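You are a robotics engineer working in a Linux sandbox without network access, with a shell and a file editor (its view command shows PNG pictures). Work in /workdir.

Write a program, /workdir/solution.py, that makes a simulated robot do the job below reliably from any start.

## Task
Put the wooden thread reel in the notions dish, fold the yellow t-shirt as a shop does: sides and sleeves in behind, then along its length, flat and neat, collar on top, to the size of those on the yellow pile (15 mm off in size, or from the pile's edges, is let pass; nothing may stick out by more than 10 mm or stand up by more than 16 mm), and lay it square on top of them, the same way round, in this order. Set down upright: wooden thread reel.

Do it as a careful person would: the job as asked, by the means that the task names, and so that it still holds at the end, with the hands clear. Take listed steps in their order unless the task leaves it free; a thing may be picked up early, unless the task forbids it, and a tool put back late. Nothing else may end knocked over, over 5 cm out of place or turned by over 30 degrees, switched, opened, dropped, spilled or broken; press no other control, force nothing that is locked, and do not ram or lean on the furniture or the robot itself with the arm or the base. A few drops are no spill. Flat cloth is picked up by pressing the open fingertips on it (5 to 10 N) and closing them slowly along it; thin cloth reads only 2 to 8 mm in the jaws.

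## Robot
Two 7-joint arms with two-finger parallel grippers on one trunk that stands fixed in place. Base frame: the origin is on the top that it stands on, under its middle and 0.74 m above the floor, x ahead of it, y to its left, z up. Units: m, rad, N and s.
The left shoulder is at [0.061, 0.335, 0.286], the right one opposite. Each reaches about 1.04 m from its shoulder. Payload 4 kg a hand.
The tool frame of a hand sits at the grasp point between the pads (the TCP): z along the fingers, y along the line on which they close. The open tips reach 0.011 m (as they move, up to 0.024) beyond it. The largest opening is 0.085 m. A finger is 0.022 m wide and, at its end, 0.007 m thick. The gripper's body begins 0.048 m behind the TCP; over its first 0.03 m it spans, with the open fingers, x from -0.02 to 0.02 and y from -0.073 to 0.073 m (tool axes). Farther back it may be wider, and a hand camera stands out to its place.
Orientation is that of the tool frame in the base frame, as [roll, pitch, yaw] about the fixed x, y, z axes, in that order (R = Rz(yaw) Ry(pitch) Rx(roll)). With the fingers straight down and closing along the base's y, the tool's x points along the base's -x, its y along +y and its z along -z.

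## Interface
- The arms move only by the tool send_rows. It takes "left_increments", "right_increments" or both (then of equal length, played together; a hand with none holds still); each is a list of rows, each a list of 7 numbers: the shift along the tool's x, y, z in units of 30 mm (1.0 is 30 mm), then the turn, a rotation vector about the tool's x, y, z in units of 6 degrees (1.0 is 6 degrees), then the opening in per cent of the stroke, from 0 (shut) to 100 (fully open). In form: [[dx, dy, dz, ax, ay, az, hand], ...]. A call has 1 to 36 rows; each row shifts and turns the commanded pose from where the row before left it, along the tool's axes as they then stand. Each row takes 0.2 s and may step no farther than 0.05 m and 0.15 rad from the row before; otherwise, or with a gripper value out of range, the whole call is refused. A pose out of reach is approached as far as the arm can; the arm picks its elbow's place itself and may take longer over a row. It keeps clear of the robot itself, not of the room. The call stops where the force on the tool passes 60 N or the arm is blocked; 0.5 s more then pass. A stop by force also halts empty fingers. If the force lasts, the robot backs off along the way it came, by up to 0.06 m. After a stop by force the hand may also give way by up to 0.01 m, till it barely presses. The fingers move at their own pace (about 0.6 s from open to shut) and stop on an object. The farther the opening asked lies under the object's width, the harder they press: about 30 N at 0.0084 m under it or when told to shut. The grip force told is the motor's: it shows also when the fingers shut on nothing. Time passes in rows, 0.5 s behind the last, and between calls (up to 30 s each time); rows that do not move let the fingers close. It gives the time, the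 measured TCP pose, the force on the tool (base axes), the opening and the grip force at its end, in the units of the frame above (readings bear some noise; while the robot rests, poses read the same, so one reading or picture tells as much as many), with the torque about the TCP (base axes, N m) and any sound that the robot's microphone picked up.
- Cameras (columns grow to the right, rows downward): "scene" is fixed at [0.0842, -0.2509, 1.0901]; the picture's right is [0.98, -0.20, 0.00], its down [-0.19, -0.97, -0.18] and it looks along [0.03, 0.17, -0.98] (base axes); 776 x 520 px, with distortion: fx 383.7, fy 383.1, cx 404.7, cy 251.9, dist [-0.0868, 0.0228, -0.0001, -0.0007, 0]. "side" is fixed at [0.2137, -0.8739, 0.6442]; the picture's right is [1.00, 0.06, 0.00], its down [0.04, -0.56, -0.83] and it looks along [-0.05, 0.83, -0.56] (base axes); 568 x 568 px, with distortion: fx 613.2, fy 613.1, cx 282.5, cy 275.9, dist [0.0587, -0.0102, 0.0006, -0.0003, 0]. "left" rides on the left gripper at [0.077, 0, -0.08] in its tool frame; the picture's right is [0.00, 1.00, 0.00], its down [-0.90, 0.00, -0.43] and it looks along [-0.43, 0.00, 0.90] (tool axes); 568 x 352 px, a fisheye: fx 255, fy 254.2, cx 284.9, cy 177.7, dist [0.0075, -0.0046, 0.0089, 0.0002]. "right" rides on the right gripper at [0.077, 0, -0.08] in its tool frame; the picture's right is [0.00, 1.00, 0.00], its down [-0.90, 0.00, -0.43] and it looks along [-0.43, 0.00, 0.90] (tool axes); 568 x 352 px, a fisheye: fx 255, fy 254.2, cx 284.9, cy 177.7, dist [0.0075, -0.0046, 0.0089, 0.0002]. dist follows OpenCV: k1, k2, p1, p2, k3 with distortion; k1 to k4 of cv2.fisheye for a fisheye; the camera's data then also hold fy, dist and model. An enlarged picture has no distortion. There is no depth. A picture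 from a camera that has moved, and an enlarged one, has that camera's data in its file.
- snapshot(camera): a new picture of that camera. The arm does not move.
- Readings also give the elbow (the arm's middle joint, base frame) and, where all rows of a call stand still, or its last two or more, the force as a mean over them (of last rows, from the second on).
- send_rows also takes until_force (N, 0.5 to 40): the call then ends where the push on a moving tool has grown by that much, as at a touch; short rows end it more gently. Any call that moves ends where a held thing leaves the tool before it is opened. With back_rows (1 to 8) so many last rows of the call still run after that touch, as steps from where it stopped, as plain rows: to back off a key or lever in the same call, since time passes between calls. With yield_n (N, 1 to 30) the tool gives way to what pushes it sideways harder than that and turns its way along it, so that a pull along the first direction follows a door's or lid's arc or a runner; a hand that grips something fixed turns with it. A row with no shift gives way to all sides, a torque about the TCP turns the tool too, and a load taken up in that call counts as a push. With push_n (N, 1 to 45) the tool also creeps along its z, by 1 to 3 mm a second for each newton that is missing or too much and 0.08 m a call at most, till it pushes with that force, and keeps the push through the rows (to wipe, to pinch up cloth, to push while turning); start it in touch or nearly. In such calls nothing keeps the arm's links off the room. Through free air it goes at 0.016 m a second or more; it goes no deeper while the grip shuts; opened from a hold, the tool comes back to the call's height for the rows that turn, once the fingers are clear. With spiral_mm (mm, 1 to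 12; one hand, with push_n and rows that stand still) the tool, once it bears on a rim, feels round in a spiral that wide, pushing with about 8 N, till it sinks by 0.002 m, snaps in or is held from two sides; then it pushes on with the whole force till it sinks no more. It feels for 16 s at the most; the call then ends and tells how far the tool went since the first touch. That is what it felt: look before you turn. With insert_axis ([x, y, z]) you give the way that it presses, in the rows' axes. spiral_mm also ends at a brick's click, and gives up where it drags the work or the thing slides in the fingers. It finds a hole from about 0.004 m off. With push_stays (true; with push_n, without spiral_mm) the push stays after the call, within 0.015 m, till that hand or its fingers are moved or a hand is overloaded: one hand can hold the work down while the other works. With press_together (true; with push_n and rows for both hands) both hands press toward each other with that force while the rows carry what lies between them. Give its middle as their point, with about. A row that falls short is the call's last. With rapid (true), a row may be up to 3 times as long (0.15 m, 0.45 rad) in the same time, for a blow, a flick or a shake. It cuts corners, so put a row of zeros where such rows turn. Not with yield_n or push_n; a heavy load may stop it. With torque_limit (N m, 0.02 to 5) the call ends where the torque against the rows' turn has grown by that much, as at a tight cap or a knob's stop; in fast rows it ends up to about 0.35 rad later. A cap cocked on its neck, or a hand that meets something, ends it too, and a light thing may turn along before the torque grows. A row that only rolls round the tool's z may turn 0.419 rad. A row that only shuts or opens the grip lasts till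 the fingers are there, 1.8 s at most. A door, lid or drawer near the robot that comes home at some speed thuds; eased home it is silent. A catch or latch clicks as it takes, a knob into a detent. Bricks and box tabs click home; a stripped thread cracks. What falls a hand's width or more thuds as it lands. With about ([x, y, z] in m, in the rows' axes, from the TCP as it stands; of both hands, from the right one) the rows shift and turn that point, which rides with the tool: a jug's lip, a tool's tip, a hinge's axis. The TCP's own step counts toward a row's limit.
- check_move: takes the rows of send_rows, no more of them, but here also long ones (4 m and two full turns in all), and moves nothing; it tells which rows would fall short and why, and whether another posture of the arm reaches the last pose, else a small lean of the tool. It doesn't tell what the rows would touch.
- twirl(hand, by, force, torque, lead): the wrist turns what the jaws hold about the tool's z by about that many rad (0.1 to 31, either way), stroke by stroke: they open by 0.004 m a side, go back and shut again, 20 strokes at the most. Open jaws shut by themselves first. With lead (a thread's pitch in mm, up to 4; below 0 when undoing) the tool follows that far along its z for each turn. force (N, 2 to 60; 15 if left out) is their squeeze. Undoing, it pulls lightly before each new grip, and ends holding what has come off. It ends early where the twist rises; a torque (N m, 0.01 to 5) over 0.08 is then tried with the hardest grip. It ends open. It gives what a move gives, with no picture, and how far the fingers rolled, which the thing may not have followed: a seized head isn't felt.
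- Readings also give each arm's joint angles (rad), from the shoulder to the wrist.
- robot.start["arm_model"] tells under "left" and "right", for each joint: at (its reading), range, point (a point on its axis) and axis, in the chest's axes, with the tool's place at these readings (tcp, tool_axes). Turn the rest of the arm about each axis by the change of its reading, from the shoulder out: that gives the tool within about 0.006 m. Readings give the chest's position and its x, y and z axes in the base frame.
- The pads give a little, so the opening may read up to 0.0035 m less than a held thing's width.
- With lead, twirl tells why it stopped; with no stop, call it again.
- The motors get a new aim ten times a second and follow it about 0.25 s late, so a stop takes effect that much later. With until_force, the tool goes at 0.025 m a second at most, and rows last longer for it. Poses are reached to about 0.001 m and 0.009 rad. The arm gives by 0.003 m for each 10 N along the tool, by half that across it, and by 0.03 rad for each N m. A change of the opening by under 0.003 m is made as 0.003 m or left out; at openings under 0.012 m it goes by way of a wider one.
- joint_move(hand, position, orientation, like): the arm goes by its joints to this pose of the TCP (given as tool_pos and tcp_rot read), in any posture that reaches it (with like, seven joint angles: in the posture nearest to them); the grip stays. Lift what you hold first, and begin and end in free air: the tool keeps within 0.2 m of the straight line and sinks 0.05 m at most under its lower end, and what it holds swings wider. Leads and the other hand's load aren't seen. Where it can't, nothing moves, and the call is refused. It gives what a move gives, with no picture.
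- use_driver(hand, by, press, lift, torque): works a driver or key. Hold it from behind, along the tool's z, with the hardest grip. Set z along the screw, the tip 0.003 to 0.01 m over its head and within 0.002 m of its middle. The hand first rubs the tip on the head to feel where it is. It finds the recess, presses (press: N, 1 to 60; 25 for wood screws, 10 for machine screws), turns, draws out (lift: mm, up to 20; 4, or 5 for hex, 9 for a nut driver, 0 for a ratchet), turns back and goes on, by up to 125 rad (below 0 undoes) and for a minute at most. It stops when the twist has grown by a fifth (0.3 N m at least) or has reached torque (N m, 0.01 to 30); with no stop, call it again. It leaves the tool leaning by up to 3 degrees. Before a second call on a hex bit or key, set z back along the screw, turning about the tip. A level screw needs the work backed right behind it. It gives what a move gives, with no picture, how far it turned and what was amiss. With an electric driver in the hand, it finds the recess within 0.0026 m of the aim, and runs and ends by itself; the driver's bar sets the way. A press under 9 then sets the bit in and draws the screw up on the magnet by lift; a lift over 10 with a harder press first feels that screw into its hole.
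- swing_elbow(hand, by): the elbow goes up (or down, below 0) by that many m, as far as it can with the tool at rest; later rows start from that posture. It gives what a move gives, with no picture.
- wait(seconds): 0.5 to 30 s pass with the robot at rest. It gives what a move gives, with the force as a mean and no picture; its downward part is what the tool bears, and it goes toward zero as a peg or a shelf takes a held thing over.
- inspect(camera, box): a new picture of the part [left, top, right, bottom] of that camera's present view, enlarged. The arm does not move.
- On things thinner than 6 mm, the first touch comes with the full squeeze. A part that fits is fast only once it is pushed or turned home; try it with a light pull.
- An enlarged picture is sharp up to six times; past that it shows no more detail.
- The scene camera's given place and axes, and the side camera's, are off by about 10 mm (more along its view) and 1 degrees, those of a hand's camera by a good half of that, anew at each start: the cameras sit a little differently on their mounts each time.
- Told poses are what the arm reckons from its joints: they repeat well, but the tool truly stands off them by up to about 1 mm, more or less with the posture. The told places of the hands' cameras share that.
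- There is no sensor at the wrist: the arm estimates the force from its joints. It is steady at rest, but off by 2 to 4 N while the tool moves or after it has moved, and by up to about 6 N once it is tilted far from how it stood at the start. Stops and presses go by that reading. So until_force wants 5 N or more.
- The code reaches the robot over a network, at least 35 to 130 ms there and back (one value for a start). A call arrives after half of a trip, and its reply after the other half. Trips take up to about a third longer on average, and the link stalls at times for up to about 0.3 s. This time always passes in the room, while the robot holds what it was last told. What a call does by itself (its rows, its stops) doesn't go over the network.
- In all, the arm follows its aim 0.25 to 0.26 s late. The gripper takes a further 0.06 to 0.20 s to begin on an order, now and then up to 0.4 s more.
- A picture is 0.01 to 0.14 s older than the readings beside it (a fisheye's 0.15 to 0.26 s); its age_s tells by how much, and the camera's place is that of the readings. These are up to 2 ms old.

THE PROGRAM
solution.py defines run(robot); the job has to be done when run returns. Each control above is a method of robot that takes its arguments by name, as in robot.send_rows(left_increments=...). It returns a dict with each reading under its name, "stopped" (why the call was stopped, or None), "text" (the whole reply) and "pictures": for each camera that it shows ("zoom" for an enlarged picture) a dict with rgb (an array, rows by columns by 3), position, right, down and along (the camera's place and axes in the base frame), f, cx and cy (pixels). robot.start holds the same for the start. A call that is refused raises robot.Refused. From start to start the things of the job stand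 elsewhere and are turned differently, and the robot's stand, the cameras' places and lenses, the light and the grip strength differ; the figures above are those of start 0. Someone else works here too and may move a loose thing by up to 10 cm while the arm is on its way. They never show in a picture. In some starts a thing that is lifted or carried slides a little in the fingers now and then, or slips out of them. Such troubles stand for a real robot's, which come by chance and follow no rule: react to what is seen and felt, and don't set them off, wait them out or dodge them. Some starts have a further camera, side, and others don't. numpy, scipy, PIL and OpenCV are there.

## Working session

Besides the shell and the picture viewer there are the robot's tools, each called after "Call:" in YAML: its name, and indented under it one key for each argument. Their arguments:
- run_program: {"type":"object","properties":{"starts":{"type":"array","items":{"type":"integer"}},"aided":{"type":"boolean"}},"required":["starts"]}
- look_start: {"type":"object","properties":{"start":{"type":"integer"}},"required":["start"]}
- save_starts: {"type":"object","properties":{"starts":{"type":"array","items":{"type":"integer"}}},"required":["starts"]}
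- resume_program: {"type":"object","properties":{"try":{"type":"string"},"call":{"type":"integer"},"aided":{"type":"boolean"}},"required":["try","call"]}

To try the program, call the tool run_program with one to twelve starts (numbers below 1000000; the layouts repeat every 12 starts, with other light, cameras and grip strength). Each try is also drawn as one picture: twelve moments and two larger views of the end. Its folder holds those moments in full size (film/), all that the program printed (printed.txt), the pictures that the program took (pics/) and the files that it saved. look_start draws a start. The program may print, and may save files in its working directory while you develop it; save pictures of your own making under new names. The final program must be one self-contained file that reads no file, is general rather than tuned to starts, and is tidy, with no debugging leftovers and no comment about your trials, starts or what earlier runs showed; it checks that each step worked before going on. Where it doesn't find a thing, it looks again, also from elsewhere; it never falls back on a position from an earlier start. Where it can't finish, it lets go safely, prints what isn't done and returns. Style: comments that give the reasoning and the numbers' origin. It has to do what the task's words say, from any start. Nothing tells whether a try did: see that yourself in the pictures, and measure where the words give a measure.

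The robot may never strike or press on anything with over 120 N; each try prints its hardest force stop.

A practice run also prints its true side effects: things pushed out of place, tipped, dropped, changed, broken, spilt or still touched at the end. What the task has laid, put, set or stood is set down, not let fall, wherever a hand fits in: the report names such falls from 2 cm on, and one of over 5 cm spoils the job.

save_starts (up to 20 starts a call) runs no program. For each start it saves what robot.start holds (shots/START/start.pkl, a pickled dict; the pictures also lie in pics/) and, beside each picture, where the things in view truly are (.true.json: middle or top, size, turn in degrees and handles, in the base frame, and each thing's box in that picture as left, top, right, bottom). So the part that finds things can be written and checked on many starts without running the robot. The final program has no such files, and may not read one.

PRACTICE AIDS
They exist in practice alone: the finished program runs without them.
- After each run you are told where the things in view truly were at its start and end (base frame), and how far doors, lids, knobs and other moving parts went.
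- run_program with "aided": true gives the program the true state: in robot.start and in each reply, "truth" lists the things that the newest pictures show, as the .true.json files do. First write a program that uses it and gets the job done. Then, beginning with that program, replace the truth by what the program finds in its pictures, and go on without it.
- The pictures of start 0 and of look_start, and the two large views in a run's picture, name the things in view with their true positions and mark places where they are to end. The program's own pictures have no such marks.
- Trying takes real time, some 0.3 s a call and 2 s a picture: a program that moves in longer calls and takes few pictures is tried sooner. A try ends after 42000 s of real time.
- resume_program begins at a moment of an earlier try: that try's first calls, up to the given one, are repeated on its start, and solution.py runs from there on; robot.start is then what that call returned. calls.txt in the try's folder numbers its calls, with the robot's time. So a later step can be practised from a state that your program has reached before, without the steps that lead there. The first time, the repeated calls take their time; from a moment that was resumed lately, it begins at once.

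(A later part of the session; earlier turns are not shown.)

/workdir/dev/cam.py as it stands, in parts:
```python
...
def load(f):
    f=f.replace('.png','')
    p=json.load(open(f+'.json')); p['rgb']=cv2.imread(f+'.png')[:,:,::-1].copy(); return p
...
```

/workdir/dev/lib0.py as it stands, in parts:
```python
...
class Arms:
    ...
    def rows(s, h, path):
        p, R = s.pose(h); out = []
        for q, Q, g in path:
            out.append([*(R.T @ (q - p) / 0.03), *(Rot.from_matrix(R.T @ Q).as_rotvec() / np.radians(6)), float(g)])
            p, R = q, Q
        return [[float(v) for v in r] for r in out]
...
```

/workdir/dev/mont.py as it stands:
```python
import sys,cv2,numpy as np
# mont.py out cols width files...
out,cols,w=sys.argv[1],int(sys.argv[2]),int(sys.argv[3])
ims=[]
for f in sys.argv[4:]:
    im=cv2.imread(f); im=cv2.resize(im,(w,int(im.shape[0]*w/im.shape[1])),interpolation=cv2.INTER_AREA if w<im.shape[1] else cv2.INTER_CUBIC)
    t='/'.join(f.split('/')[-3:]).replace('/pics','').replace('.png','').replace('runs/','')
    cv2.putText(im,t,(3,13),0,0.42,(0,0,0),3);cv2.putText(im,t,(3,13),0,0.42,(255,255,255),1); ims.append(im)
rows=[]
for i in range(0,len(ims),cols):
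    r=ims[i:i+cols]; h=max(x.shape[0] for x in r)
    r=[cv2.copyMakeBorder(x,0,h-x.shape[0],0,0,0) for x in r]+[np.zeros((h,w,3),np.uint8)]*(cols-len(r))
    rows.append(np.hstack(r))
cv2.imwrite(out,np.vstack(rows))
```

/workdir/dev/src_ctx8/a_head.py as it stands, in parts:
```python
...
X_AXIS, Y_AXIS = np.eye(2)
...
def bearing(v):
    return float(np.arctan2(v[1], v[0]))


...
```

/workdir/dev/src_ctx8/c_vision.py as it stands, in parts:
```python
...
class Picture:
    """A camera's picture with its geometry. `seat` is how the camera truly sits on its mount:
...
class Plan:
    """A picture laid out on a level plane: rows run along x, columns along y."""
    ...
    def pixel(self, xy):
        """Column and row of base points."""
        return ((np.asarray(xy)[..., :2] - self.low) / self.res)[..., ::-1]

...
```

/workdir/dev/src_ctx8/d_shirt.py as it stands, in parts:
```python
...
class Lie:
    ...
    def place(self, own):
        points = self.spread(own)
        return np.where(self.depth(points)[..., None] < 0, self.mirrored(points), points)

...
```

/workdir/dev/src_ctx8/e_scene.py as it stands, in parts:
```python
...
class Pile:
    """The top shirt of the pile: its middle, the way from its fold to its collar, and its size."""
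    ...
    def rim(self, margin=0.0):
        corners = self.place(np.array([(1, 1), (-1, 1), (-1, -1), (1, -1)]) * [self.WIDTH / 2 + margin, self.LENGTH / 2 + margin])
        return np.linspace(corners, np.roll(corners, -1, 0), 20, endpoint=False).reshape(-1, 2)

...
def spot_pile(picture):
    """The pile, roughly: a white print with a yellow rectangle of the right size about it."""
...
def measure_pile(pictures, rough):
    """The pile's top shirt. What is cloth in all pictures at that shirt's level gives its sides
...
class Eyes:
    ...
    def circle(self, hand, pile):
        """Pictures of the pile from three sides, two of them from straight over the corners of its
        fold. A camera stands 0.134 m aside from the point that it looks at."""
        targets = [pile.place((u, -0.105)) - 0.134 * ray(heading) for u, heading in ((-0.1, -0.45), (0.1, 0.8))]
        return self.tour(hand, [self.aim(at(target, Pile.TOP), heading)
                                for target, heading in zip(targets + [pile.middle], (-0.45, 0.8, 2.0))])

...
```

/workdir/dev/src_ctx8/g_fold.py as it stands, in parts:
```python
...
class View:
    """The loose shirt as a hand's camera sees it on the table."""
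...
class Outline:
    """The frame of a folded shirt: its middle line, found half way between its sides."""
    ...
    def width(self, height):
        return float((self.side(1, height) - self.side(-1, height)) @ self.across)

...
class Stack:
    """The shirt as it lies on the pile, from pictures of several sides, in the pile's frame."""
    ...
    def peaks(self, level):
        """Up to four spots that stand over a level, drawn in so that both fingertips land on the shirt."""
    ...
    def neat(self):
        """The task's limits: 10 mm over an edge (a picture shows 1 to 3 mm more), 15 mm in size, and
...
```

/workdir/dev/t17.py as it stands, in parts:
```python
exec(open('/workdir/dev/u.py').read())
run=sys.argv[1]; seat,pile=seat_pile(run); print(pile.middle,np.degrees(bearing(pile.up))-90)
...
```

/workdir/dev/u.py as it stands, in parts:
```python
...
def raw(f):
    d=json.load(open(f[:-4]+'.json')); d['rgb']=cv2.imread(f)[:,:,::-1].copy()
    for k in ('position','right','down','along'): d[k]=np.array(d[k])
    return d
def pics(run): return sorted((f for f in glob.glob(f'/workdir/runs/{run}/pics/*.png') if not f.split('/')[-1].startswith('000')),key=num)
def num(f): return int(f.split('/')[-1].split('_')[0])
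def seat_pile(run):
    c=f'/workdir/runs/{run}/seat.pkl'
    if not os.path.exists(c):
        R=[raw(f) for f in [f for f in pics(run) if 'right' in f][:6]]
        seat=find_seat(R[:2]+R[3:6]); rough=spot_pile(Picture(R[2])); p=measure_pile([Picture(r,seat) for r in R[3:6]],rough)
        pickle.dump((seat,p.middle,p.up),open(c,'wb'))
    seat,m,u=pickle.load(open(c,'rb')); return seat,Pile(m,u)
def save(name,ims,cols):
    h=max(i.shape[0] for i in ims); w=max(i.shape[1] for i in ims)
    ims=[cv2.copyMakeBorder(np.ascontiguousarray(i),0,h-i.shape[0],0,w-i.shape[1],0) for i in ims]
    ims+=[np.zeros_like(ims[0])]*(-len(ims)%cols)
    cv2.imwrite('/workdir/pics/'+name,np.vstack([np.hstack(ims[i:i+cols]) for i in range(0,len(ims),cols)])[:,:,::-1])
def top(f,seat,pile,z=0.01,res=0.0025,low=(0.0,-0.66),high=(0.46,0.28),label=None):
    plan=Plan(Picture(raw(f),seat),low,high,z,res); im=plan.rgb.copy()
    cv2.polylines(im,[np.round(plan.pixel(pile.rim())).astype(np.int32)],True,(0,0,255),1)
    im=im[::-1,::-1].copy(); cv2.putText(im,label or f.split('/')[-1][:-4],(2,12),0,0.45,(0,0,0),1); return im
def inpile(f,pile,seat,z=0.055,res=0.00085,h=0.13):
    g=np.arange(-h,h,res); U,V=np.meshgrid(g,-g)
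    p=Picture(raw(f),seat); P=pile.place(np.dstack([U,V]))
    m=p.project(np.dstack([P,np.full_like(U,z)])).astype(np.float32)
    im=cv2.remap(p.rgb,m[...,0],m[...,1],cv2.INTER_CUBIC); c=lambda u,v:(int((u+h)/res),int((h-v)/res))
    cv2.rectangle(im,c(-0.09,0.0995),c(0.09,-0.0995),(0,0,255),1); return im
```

View /workdir/pics/a.png

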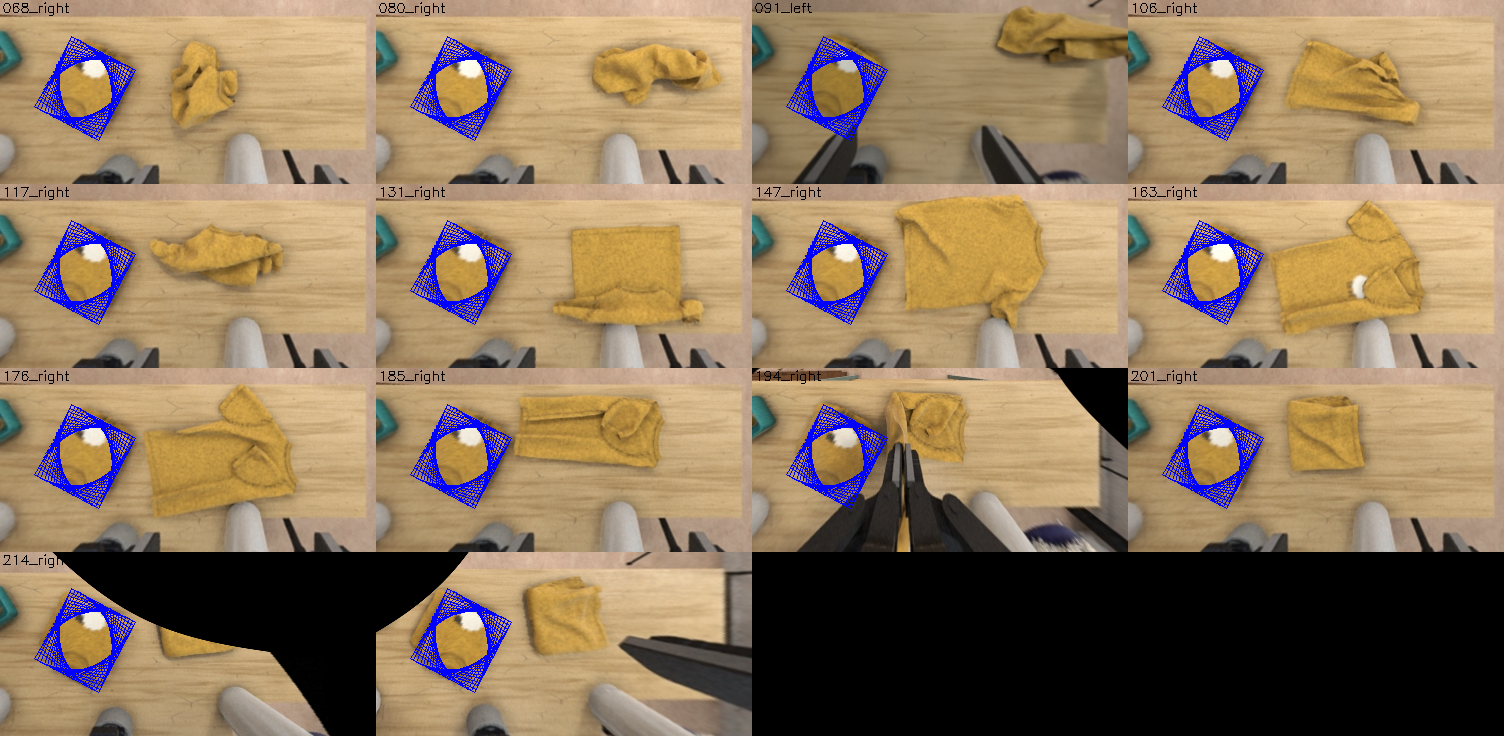

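```bash
cd /workdir; python3 - <<'E'
s=open('dev/u.py').read()
s=s.replace("plan.pixel(pile.rim())","plan.pixel(pile.rim()[:4])")
open('dev/u.py','w').write(s)
E
cat > dev/t18.py <<'E'
exec(open('/workdir/dev/u.py').read())
run=sys.argv[1]; seat,pile=seat_pile(run)
F=[f for f in pics(run) if num(f) in map(int,sys.argv[2:])]
save('a.png',[top(f,seat,pile,0.02,0.0011,(0.08,-0.22),(0.42,0.24)) for f in F],3)
E
python3 dev/t18.py 047_start71 147 163 176 185 194 201
```

```text
(no output)
```

View /workdir/pics/a.png

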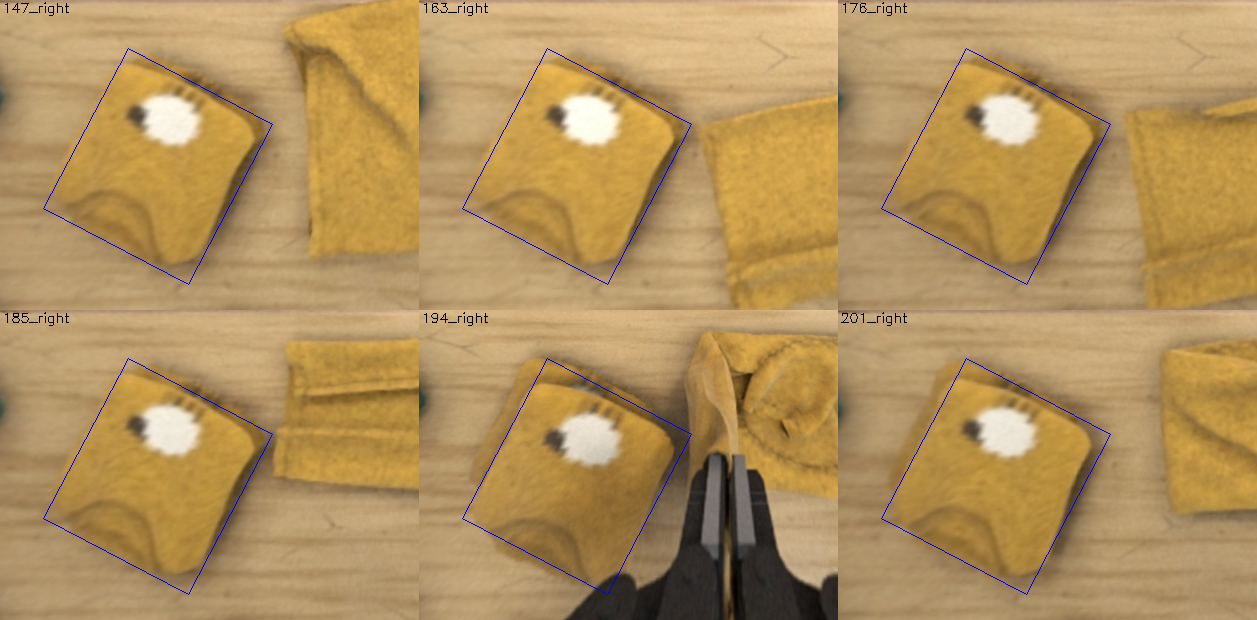

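```bash
cd /workdir; cat > dev/lays.py <<'E'
# lays.py RUN... : every survey of an unaided run, measured again; saves runs/RUN/lays.pkl
exec(open('/workdir/dev/u.py').read())
def lays(run):
    c=f'/workdir/runs/{run}/lays.pkl'
    if os.path.exists(c): return pickle.load(open(c,'rb'))
    seat,pile=seat_pile(run); F=[f for f in pics(run) if 'right' in f]
    P=np.array([json.load(open(f[:-4]+'.json'))['position'] for f in F]); out=[]; i=6; new=True
    while i<len(F)-2:
        if np.abs(P[i:i+3]-P[3:6]).max()<0.04:
            T=[Picture(raw(f),seat) for f in F[i:i+3]]; S=Stack(T,pile)
            if S.median<Pile.TOP+0.007:
                pile=measure_pile(T,pile) or pile; new=True
            else:
                d=dict(files=F[i:i+3],before=F[:i],pile=(pile.middle,pile.up),over=S.overhang,beyond=S.beyond,print=S.print,median=S.median,top=S.top,neat=bool(S.neat()))
                if new: out.append(d)
                else: d['before']=out[-1]['before']; out[-1]=d
                new=False
            i+=3
        else: i+=1
    pickle.dump(out,open(c,'wb')); return out
if __name__=='__main__':
  for run in sys.argv[1:]:
    for k,d in enumerate(lays(run)):
        mm=lambda a:None if a is None else (np.array(a)*1000).round().astype(int).tolist()
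        print(run[4:],k,num(d['files'][0]),'OK ' if d['neat'] else 'REJ','over',mm(d['over']),'beyond',mm(d['beyond']),'print',mm(d['print']),'med/top',round(d['median'],4),round(d['top'],4),'pile',mm(d['pile'][0]),round(np.degrees(bearing(d['pile'][1]))-90))
E
(python3 dev/lays.py 047_start6{0,1,2,3,4} > /tmp/l1 2>&1 &) ; python3 dev/lays.py 047_start6{5,6,7,8,9} 047_start70 > /tmp/l2 2>&1; sleep 20; cat /tmp/l1 /tmp/l2
```

```text
Traceback (most recent call last):
  File "/workdir/dev/lays.py", line 23, in <module>
    for k,d in enumerate(lays(run)):
                         ~~~~^^^^^
  File "/workdir/dev/lays.py", line 6, in lays
    seat,pile=seat_pile(run); F=[f for f in pics(run) if 'right' in f]
              ~~~~~~~~~^^^^^
  File "<string>", line 14, in seat_pile
  File "<string>", line 612, in measure_pile
AttributeError: 'NoneType' object has no attribute 'middle'
```

```bash
cd /workdir; sleep 45; cat /tmp/l1; echo; ls runs/047_start65/pics | grep right.png | head -14 | tr '\n' ' '; python3 dev/mont.py pics/a.png 3 480 $(ls runs/047_start65/pics/*right.png | sed -n 2,10p)
```

```text
start60 0 273 REJ over [4, -11, 4, 3] beyond [4, -6, 8, 3] print [-8, -59] med/top 0.0595 0.0785 pile [193, 59] -249
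start60 1 525 REJ over [-3, -7, 2, 4] beyond [2, -2, 4, 4] print [-18, -51] med/top 0.0631 0.0823 pile [193, 59] -248
start60 2 838 REJ over [1, -6, 4, 3] beyond [2, 2, 6, 3] print [-16, -44] med/top 0.0621 0.0819 pile [194, 63] -249
start60 3 1063 REJ over [0, -7, 2, 4] beyond [0, 5, 3, 5] print [-19, -33] med/top 0.063 0.0819 pile [192, 68] -251
start60 4 1200 OK  over [-6, -7, 6, 4] beyond [-3, -6, 9, 4] print [-18, -64] med/top 0.0611 0.0688 pile [192, 68] -251
start61 0 368 OK  over [3, 3, 6, -4] beyond [6, 7, 7, 1] print [-27, -37] med/top 0.0617 0.0692 pile [227, 126] 74
start62 0 346 REJ over [0, -5, 9, -3] beyond [4, 7, 12, 2] print [-19, -39] med/top 0.0627 0.0718 pile [217, 117] -255
start62 1 563 REJ over [10, -5, 6, -1] beyond [13, 3, 8, 2] print [-8, -46] med/top 0.0612 0.0692 pile [217, 117] -255
start62 2 871 OK  over [5, -8, -2, 5] beyond [5, -6, 1, 5] print [-16, -62] med/top 0.0612 0.0717 pile [217, 117] -255
start63 0 242 REJ over [-1, -4, 0, 1] beyond [3, 12, 4, 3] print [-9, -39] med/top 0.066 0.0722 pile [190, 102] 72
start63 1 411 OK  over [5, -6, 2, -3] beyond [6, 3, 3, 2] print [-9, -51] med/top 0.0603 0.066 pile [190, 102] 72
start64 0 239 OK  over [6, -1, 2, -2] beyond [6, 5, 7, 1] print [-8, -49] med/top 0.0586 0.0656 pile [227, 124] -262

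000_right.png 045_right.png 049_right.png 052_right.png 056_right.png 059_right.png 063_right.png 066_right.png 071_right.png 083_right.png 094_right.png 119_right.png 130_right.png 143_right.png 
```

View /workdir/pics/a.png

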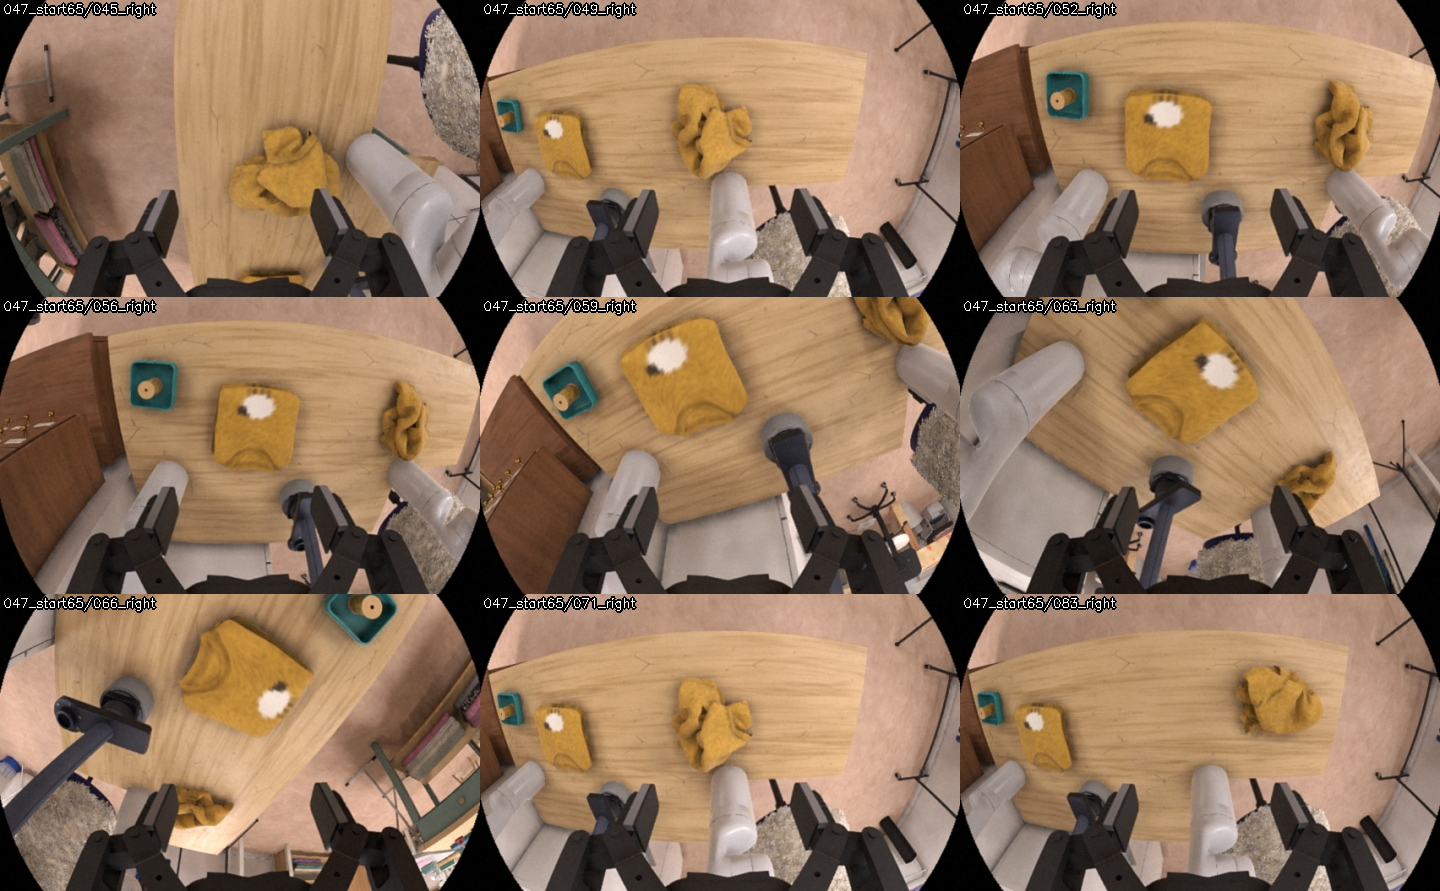

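```bash
cd /workdir; python3 - <<'E'
s=open('dev/u.py').read()
s=s.replace('''        R=[raw(f) for f in [f for f in pics(run) if 'right' in f][:6]]
''','''        R=[raw(f) for f in [f for f in pics(run) if 'right' in f][:9]]
        while spot_pile(Picture(R[2])) is None: R.pop(2); print('second look')
''')
open('dev/u.py','w').write(s)
s=open('dev/lays.py').read()
s=s.replace("out=[]; i=6; new=True","out=[]; i=9; new=True; k=min(range(3,7),key=lambda k:np.linalg.norm(P[k,:2]-pile.place((-0.1,-0.105))))").replace("P[3:6]","P[k:k+3]")
open('dev/lays.py','w').write(s)
E
(python3 dev/lays.py 047_start6{5,6,7} > /tmp/l1 2>&1 &) ; python3 dev/lays.py 047_start6{8,9} 047_start70 > /tmp/l2 2>&1; sleep 25; cat /tmp/l1 /tmp/l2
cat > dev/t19.py <<'E'
exec(open('/workdir/dev/lays.py').read().split("if __na"+"me__")[0])
ims=[]
for run in sys.argv[2:]:
    seat,_=seat_pile(run)
    for k,d in enumerate(lays(run)):
        if d['neat']==(sys.argv[1]=='ok'):
            for f in d['files'][:2]:
                im=inpile(f,Pile(*d['pile']),seat,res=0.001); cv2.putText(im,f'{run[9:]}-{k}',(2,14),0,0.5,(0,0,0),1); ims.append(im)
save('a.png',ims,6)
E
python3 dev/t19.py ok 047_start6{0,1,2,3,4,5,6,7,8,9} 047_start70
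```

```text
second look
start65 0 302 OK  over [5, -4, 0, -3] beyond [5, 8, 2, 2] print [2, -39] med/top 0.0651 0.0699 pile [185, 118] 85
start66 0 263 REJ over [10, -3, 4, -1] beyond [10, 8, 7, 2] print [-10, -45] med/top 0.06 0.066 pile [229, 134] 84
start66 1 536 OK  over [2, -5, 7, -1] beyond [4, 2, 8, 2] print [-22, -53] med/top 0.0599 0.0682 pile [229, 134] 84
start67 0 222 REJ over [6, -3, 8, -4] beyond [6, 5, 12, 2] print [-13, -49] med/top 0.0591 0.0669 pile [198, 101] -263
start67 1 446 REJ over [3, -10, 11, -9] beyond [6, 7, 17, 2] print [-8, -32] med/top 0.0608 0.0689 pile [198, 101] -263
start67 2 841 OK  over [-1, -5, 1, -1] beyond [3, 4, 5, 2] print [-10, -46] med/top 0.0613 0.0705 pile [198, 101] -263
start68 0 483 OK  over [6, -7, 3, -1] beyond [6, 8, 8, 2] print [-12, -28] med/top 0.0624 0.0694 pile [245, 90] -268
start69 0 211 OK  over [-3, -6, -1, -7] beyond [3, 7, 3, 3] print [-7, -43] med/top 0.0604 0.0682 pile [212, 109] 67
start70 0 213 OK  over [0, -6, 2, -6] beyond [1, 8, 3, 3] print [-20, -31] med/top 0.0605 0.0659 pile [231, 95] 61
```

View /workdir/pics/a.png

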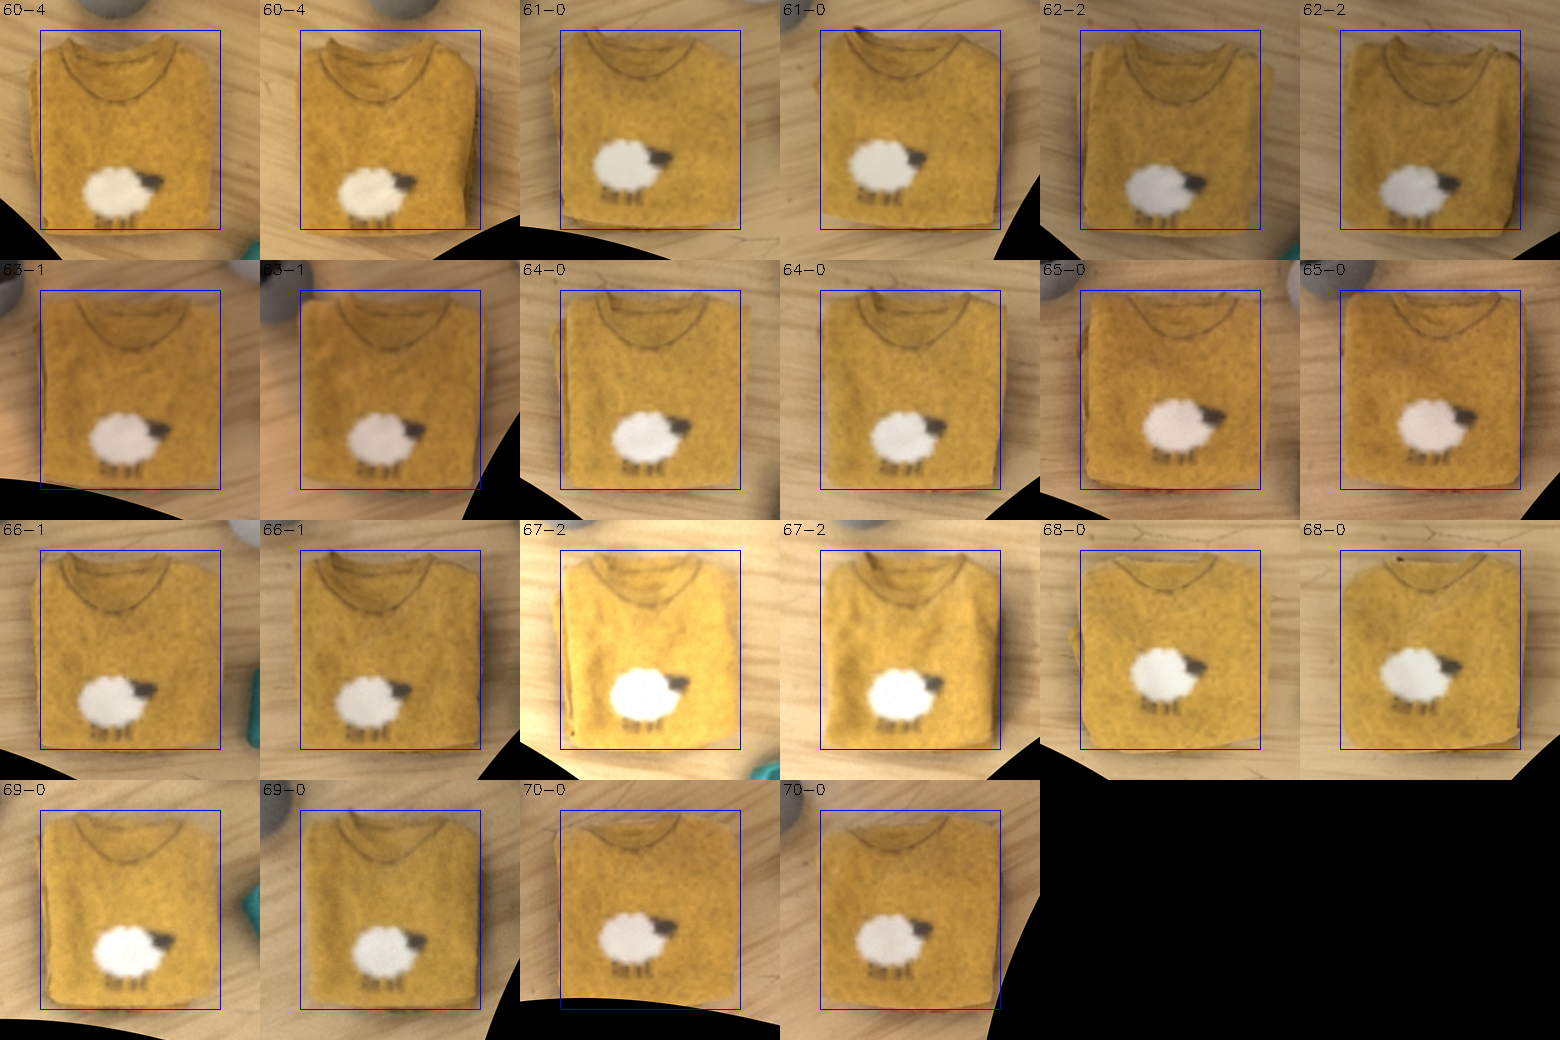

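```bash
cd /workdir
python3 dev/t19.py rej 047_start6{0,2,3,6,7}
```

```text
(no output)
```

View /workdir/pics/a.png

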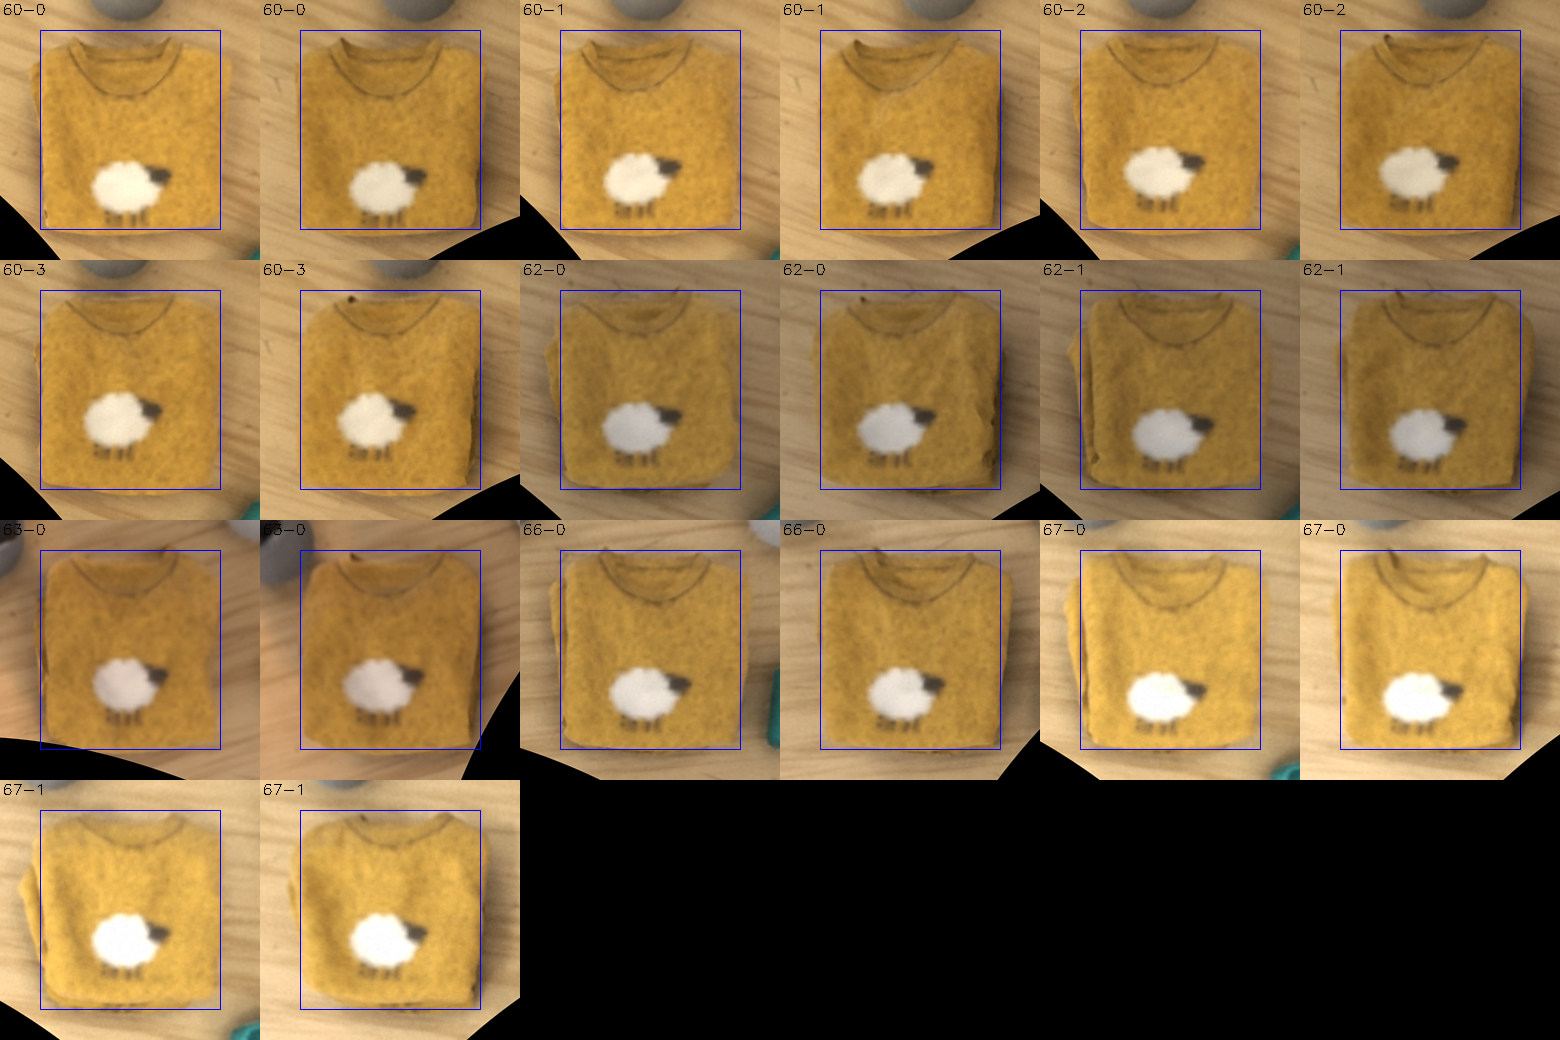

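```bash
cd /workdir; cat > dev/t20.py <<'E'
exec(open('/workdir/dev/lays.py').read().split("if __na"+"me__")[0])
ims=[]
for a in sys.argv[1:]:
    run,k=a.split(':'); seat,_=seat_pile(run); d=lays(run)[int(k)]; pile=Pile(*d['pile'])
    S=Stack([Picture(raw(f),seat) for f in d['files']],pile); print(a,S.top,len(S.heights),np.round(S.peaks(0.07),3).tolist(),(S.heights>0.076).sum())
    im=inpile(d['files'][2],pile,seat,res=0.001); hm=im.copy()
    col=cv2.applyColorMap(np.clip((S.heights-0.04)/0.045*255,0,255).astype(np.uint8)[:,None],cv2.COLORMAP_JET)[:,0,::-1]
    for p,c in zip(S.places,col): cv2.circle(hm,(int((p[0]+0.13)/0.001),int((0.13-p[1])/0.001)),1,tuple(map(int,c)),-1)
    ims+=[im,hm]
save('a.png',ims,6)
E
python3 dev/t20.py 047_start60:{0,1,2,3,4} 047_start68:0
```

```text
047_start60:0 0.07853845864534369 11073 [[-0.06, 0.078]] 49
047_start60:1 0.08226584862172602 10787 [[-0.06, 0.078]] 76
047_start60:2 0.08185582081973557 10979 [[-0.06, 0.075]] 58
047_start60:3 0.08191922709345816 10391 [[-0.06, 0.072], [0.06, 0.017], [0.054, -0.037]] 42
047_start60:4 0.06879269693791867 10170 [] 0
047_start68:0 0.0693504467010498 10665 [] 0
```

View /workdir/pics/a.png

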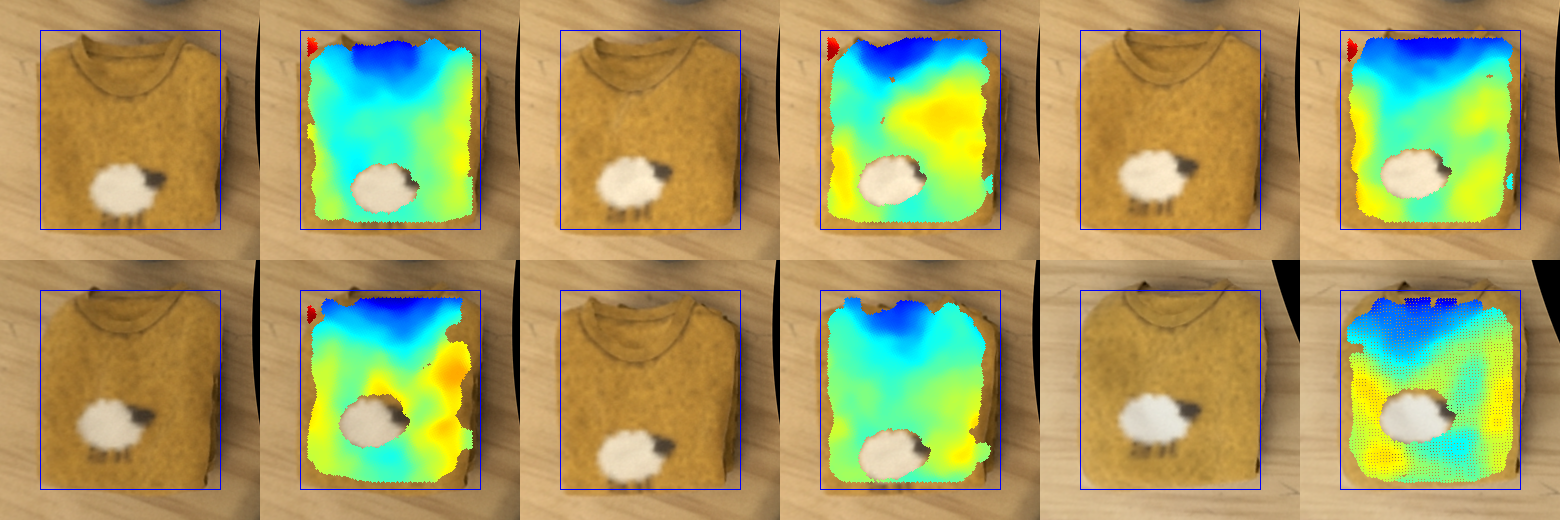

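```bash
cd /workdir; cat > dev/t21.py <<'E'
exec(open('/workdir/dev/lays.py').read().split("if __na"+"me__")[0])
ims=[]; rows=[]
for run in sys.argv[1:]:
    seat,_=seat_pile(run)
    for k,d in enumerate(lays(run)):
        pile=Pile(*d['pile']); B=d['before']; pos=lambda f:np.array(json.load(open(f[:-4]+'.json'))['position'])
        std=[i for i,f in enumerate(B) if np.linalg.norm(pos(f)-(0.377,-0.31,0.44))<0.02]
        i2,i1,i0=std[-1],std[-2],std[-3]   # packet after press, packet, strip
        P=lambda i:Picture(raw(B[i]),seat)
        strip=Outline(View(P(i0),pile,0.008,0.001),Y_AXIS); p1=Outline(View(P(i1),pile,0.015,0.001),Y_AXIS); p2=Outline(View(P(i2),pile,0.015,0.001),Y_AXIS)
        rim=pile.rim(0.008); fy=rim[(rim[:,0]>0.2)&(rim[:,0]<0.4),1].min(initial=0.03)-0.035
        c=Outline(View(P(i0+1),pile,0.006,0.001,below=fy-0.09),Y_AXIS,turn=False); cy=c.middle[1]+c.bottom
        top=(p2.middle+p2.top*p2.up)[1]; bot=(p2.middle+p2.bottom*p2.up)[1]
        W=[p2.width(h) for h in np.linspace(p2.bottom+0.045,p2.top-0.025,4)]; SW=[strip.width(h) for h in np.linspace(strip.bottom+0.045,strip.top-0.025,5)]
        rows.append([d['print'][1],top-cy,p2.top-p2.bottom,bot-cy,strip.top-strip.bottom,bearing(pile.up)%6.283,d['over'][0]+d['over'][2],max(W),SW[0],SW[-1],d['beyond'][0],d['beyond'][2]])
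        print(run[9:],k,'print v %.0f'%(d['print'][1]*1e3),'Lc %.0f len %.0f bot-collar %.0f strip %.0f'%tuple(1e3*np.array(rows[-1][1:5])),'pileturn %.0f'%(np.degrees(rows[-1][5])-90),'W',np.round(np.array(W)*1e3),'SW',np.round(np.array(SW)*1e3),'beyond',np.round(d['beyond'][[0,2]]*1e3))
        plan=Plan(P(i2),p2.middle-0.125,p2.middle+0.125,0.015,0.0011); im=plan.rgb[::-1,::-1].copy(); cv2.putText(im,f"{run[9:]}-{k} {d['print'][1]*1e3:.0f}",(2,14),0,0.5,(0,0,0),1); ims.append((d['print'][1],im))
save('a.png',[i for _,i in sorted(ims,key=lambda t:t[0])],7)
R=np.array(rows); np.set_printoptions(precision=2,suppress=True,linewidth=150); print(np.corrcoef(R.T)[[0,6,10,11]])
E
python3 dev/t21.py 047_start6{0,1,2,3,4,5,6,7,8,9} 047_start70
```

```text
60 0 print v -59 Lc 173 len 191 bot-collar -18 strip 384 pileturn 111 W [177. 176. 174. 173.] SW [169. 165. 169. 166. 156.] beyond [4. 8.]
60 1 print v -51 Lc 166 len 189 bot-collar -22 strip 383 pileturn 111 W [182. 175. 175. 174.] SW [168. 170. 170. 165. 160.] beyond [2. 4.]
60 2 print v -44 Lc 178 len 191 bot-collar -12 strip 387 pileturn 111 W [175. 174. 171. 168.] SW [173. 168. 169. 160. 158.] beyond [2. 6.]
60 3 print v -33 Lc 178 len 194 bot-collar -14 strip 385 pileturn 109 W [180. 178. 176. 174.] SW [163. 168. 171. 167. 162.] beyond [-0.  3.]
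60 4 print v -64 Lc 166 len 194 bot-collar -27 strip 381 pileturn 109 W [184. 182. 177. 166.] SW [171. 166. 167. 163. 156.] beyond [-3.  9.]
61 0 print v -37 Lc 179 len 193 bot-collar -13 strip 378 pileturn 74 W [197. 190. 185. 177.] SW [168. 171. 174. 166. 157.] beyond [6. 7.]
62 0 print v -39 Lc 184 len 196 bot-collar -13 strip 385 pileturn 105 W [188. 181. 175. 172.] SW [166. 166. 169. 168. 162.] beyond [ 4. 12.]
62 1 print v -46 Lc 172 len 191 bot-collar -19 strip 386 pileturn 105 W [181. 178. 177. 169.] SW [161. 163. 167. 162. 160.] beyond [13.  8.]
62 2 print v -62 Lc 168 len 197 bot-collar -29 strip 382 pileturn 105 W [181. 176. 173. 169.] SW [161. 166. 168. 165. 164.] beyond [5. 1.]
63 0 print v -39 Lc 172 len 188 bot-collar -14 strip 382 pileturn 72 W [184. 184. 181. 172.] SW [167. 167. 171. 172. 170.] beyond [3. 4.]
63 1 print v -51 Lc 173 len 191 bot-collar -18 strip 380 pileturn 72 W [177. 177. 178. 176.] SW [167. 167. 170. 168. 162.] beyond [6. 3.]
64 0 print v -49 Lc 176 len 188 bot-collar -13 strip 383 pileturn 98 W [178. 180. 178. 170.] SW [168. 167. 170. 169. 163.] beyond [6. 7.]
65 0 print v -39 Lc 182 len 193 bot-collar -11 strip 384 pileturn 85 W [180. 181. 184. 177.] SW [172. 170. 172. 162. 150.] beyond [5. 2.]
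66 0 print v -45 Lc 177 len 190 bot-collar -13 strip 387 pileturn 84 W [183. 180. 181. 178.] SW [174. 171. 175. 167. 163.] beyond [10.  7.]
66 1 print v -53 Lc 163 len 190 bot-collar -25 strip 381 pileturn 84 W [181. 179. 177. 181.] SW [179. 167. 175. 168. 161.] beyond [4. 8.]
67 0 print v -49 Lc 160 len 194 bot-collar -34 strip 381 pileturn 97 W [183. 186. 179. 172.] SW [167. 165. 170. 165. 160.] beyond [ 6. 12.]
67 1 print v -32 Lc 168 len 189 bot-collar -19 strip 384 pileturn 97 W [185. 182. 179. 170.] SW [164. 165. 170. 168. 163.] beyond [ 6. 17.]
67 2 print v -46 Lc 171 len 192 bot-collar -20 strip 384 pileturn 97 W [183. 177. 172. 165.] SW [159. 163. 167. 166. 157.] beyond [3. 5.]
68 0 print v -28 Lc 173 len 198 bot-collar -23 strip 378 pileturn 92 W [184. 182. 181. 176.] SW [169. 170. 173. 176. 166.] beyond [6. 8.]
69 0 print v -43 Lc 176 len 190 bot-collar -12 strip 387 pileturn 67 W [177. 175. 177. 171.] SW [164. 165. 167. 162. 159.] beyond [3. 3.]
70 0 print v -31 Lc 181 len 194 bot-collar -13 strip 381 pileturn 61 W [174. 175. 177. 174.] SW [172. 171. 167. 156. 148.] beyond [1. 3.]
[[ 1.    0.53  0.1   0.48 -0.05 -0.38  0.08  0.23 -0.05  0.02  0.08  0.09]
 [ 0.08 -0.14  0.02 -0.17 -0.02  0.16  1.    0.29  0.12  0.16  0.76  0.66]
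 [ 0.08 -0.02 -0.16  0.03  0.13 -0.12  0.76  0.19 -0.17  0.25  1.    0.21]
 [ 0.09 -0.3  -0.03 -0.29 -0.01  0.34  0.66  0.38  0.05  0.21  0.21  1.  ]]
```

View /workdir/pics/a.png

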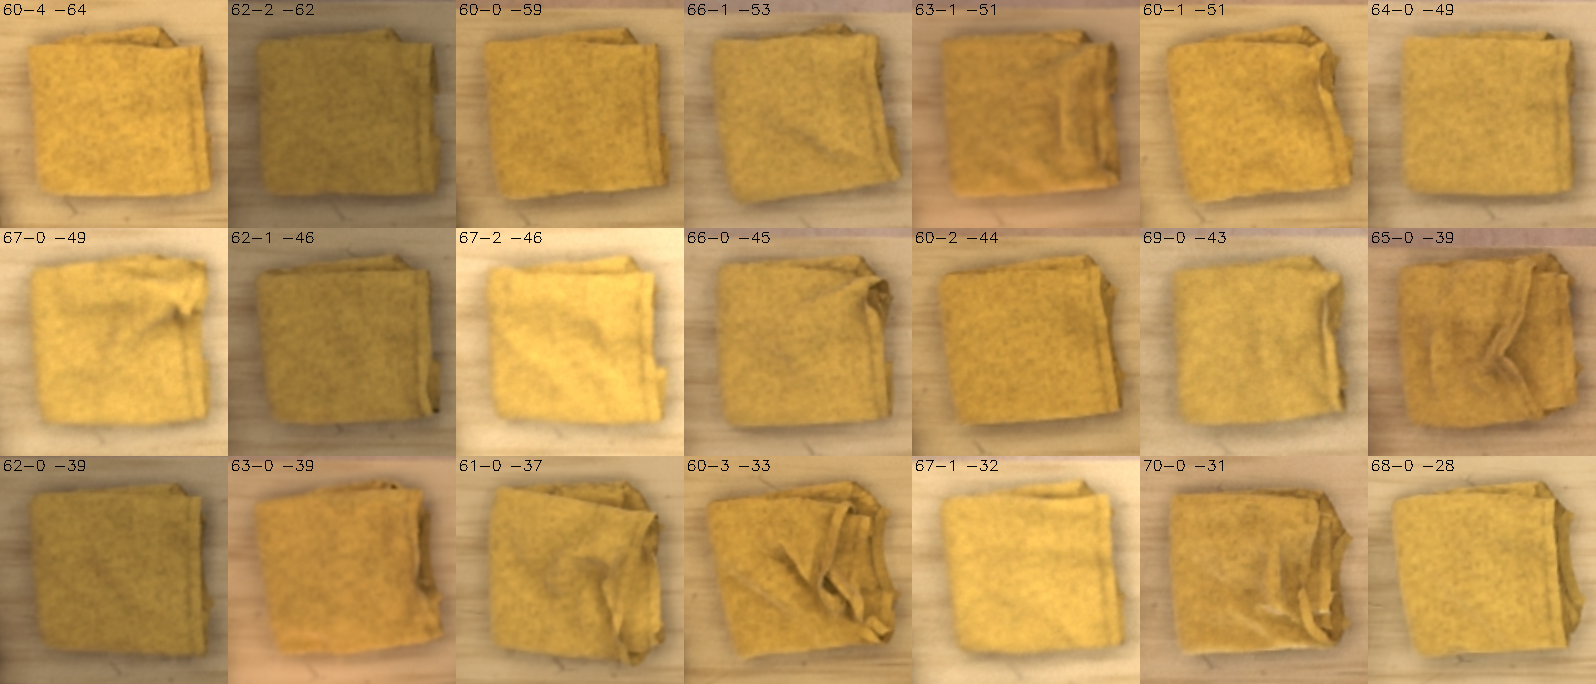

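```bash
cd /workdir; cat > dev/t22.py <<'E'
exec(open('/workdir/dev/lays.py').read().split("if __na"+"me__")[0])
ims=[]
for a in sys.argv[1:]:
    run,k=a.split(':'); seat,_=seat_pile(run); d=lays(run)[int(k)]
    pile=Pile(*d['pile']); B=d['before']; pos=lambda f:np.array(json.load(open(f[:-4]+'.json'))['position'])
    std=[i for i,f in enumerate(B) if np.linalg.norm(pos(f)-(0.377,-0.31,0.44))<0.02]
    i1,i0=std[-2],std[-3]; P=lambda i:Picture(raw(B[i]),seat)
    c=View(P(i0),pile).cloth.mean(0); im0=Plan(P(i0),c-(0.11,0.21),c+(0.11,0.21),0.008,0.0011).rgb[::-1,::-1]
    c=View(P(i1),pile).cloth.mean(0); im1=Plan(P(i1),c-0.11,c+0.11,0.015,0.0011).rgb[::-1,::-1]
    mid=cv2.resize(P(i0+1).rgb[60:352,40:420],(260,im0.shape[0]),interpolation=cv2.INTER_AREA)
    im=np.hstack([im0,mid,im1[:im0.shape[0]][:, :200] if len(im1)>=len(im0) else cv2.resize(im1,(200,len(im0)))]).copy(); cv2.putText(im,f'{a[9:]} pic {num(B[i0])}',(2,14),0,0.5,(0,0,0),1); ims.append(im)
save('a.png',ims,2)
E
python3 dev/t22.py 047_start65:0 047_start61:0 047_start60:3 047_start70:0 047_start68:0 047_start66:0 047_start60:4 047_start62:2
```

```text
(no output)
```

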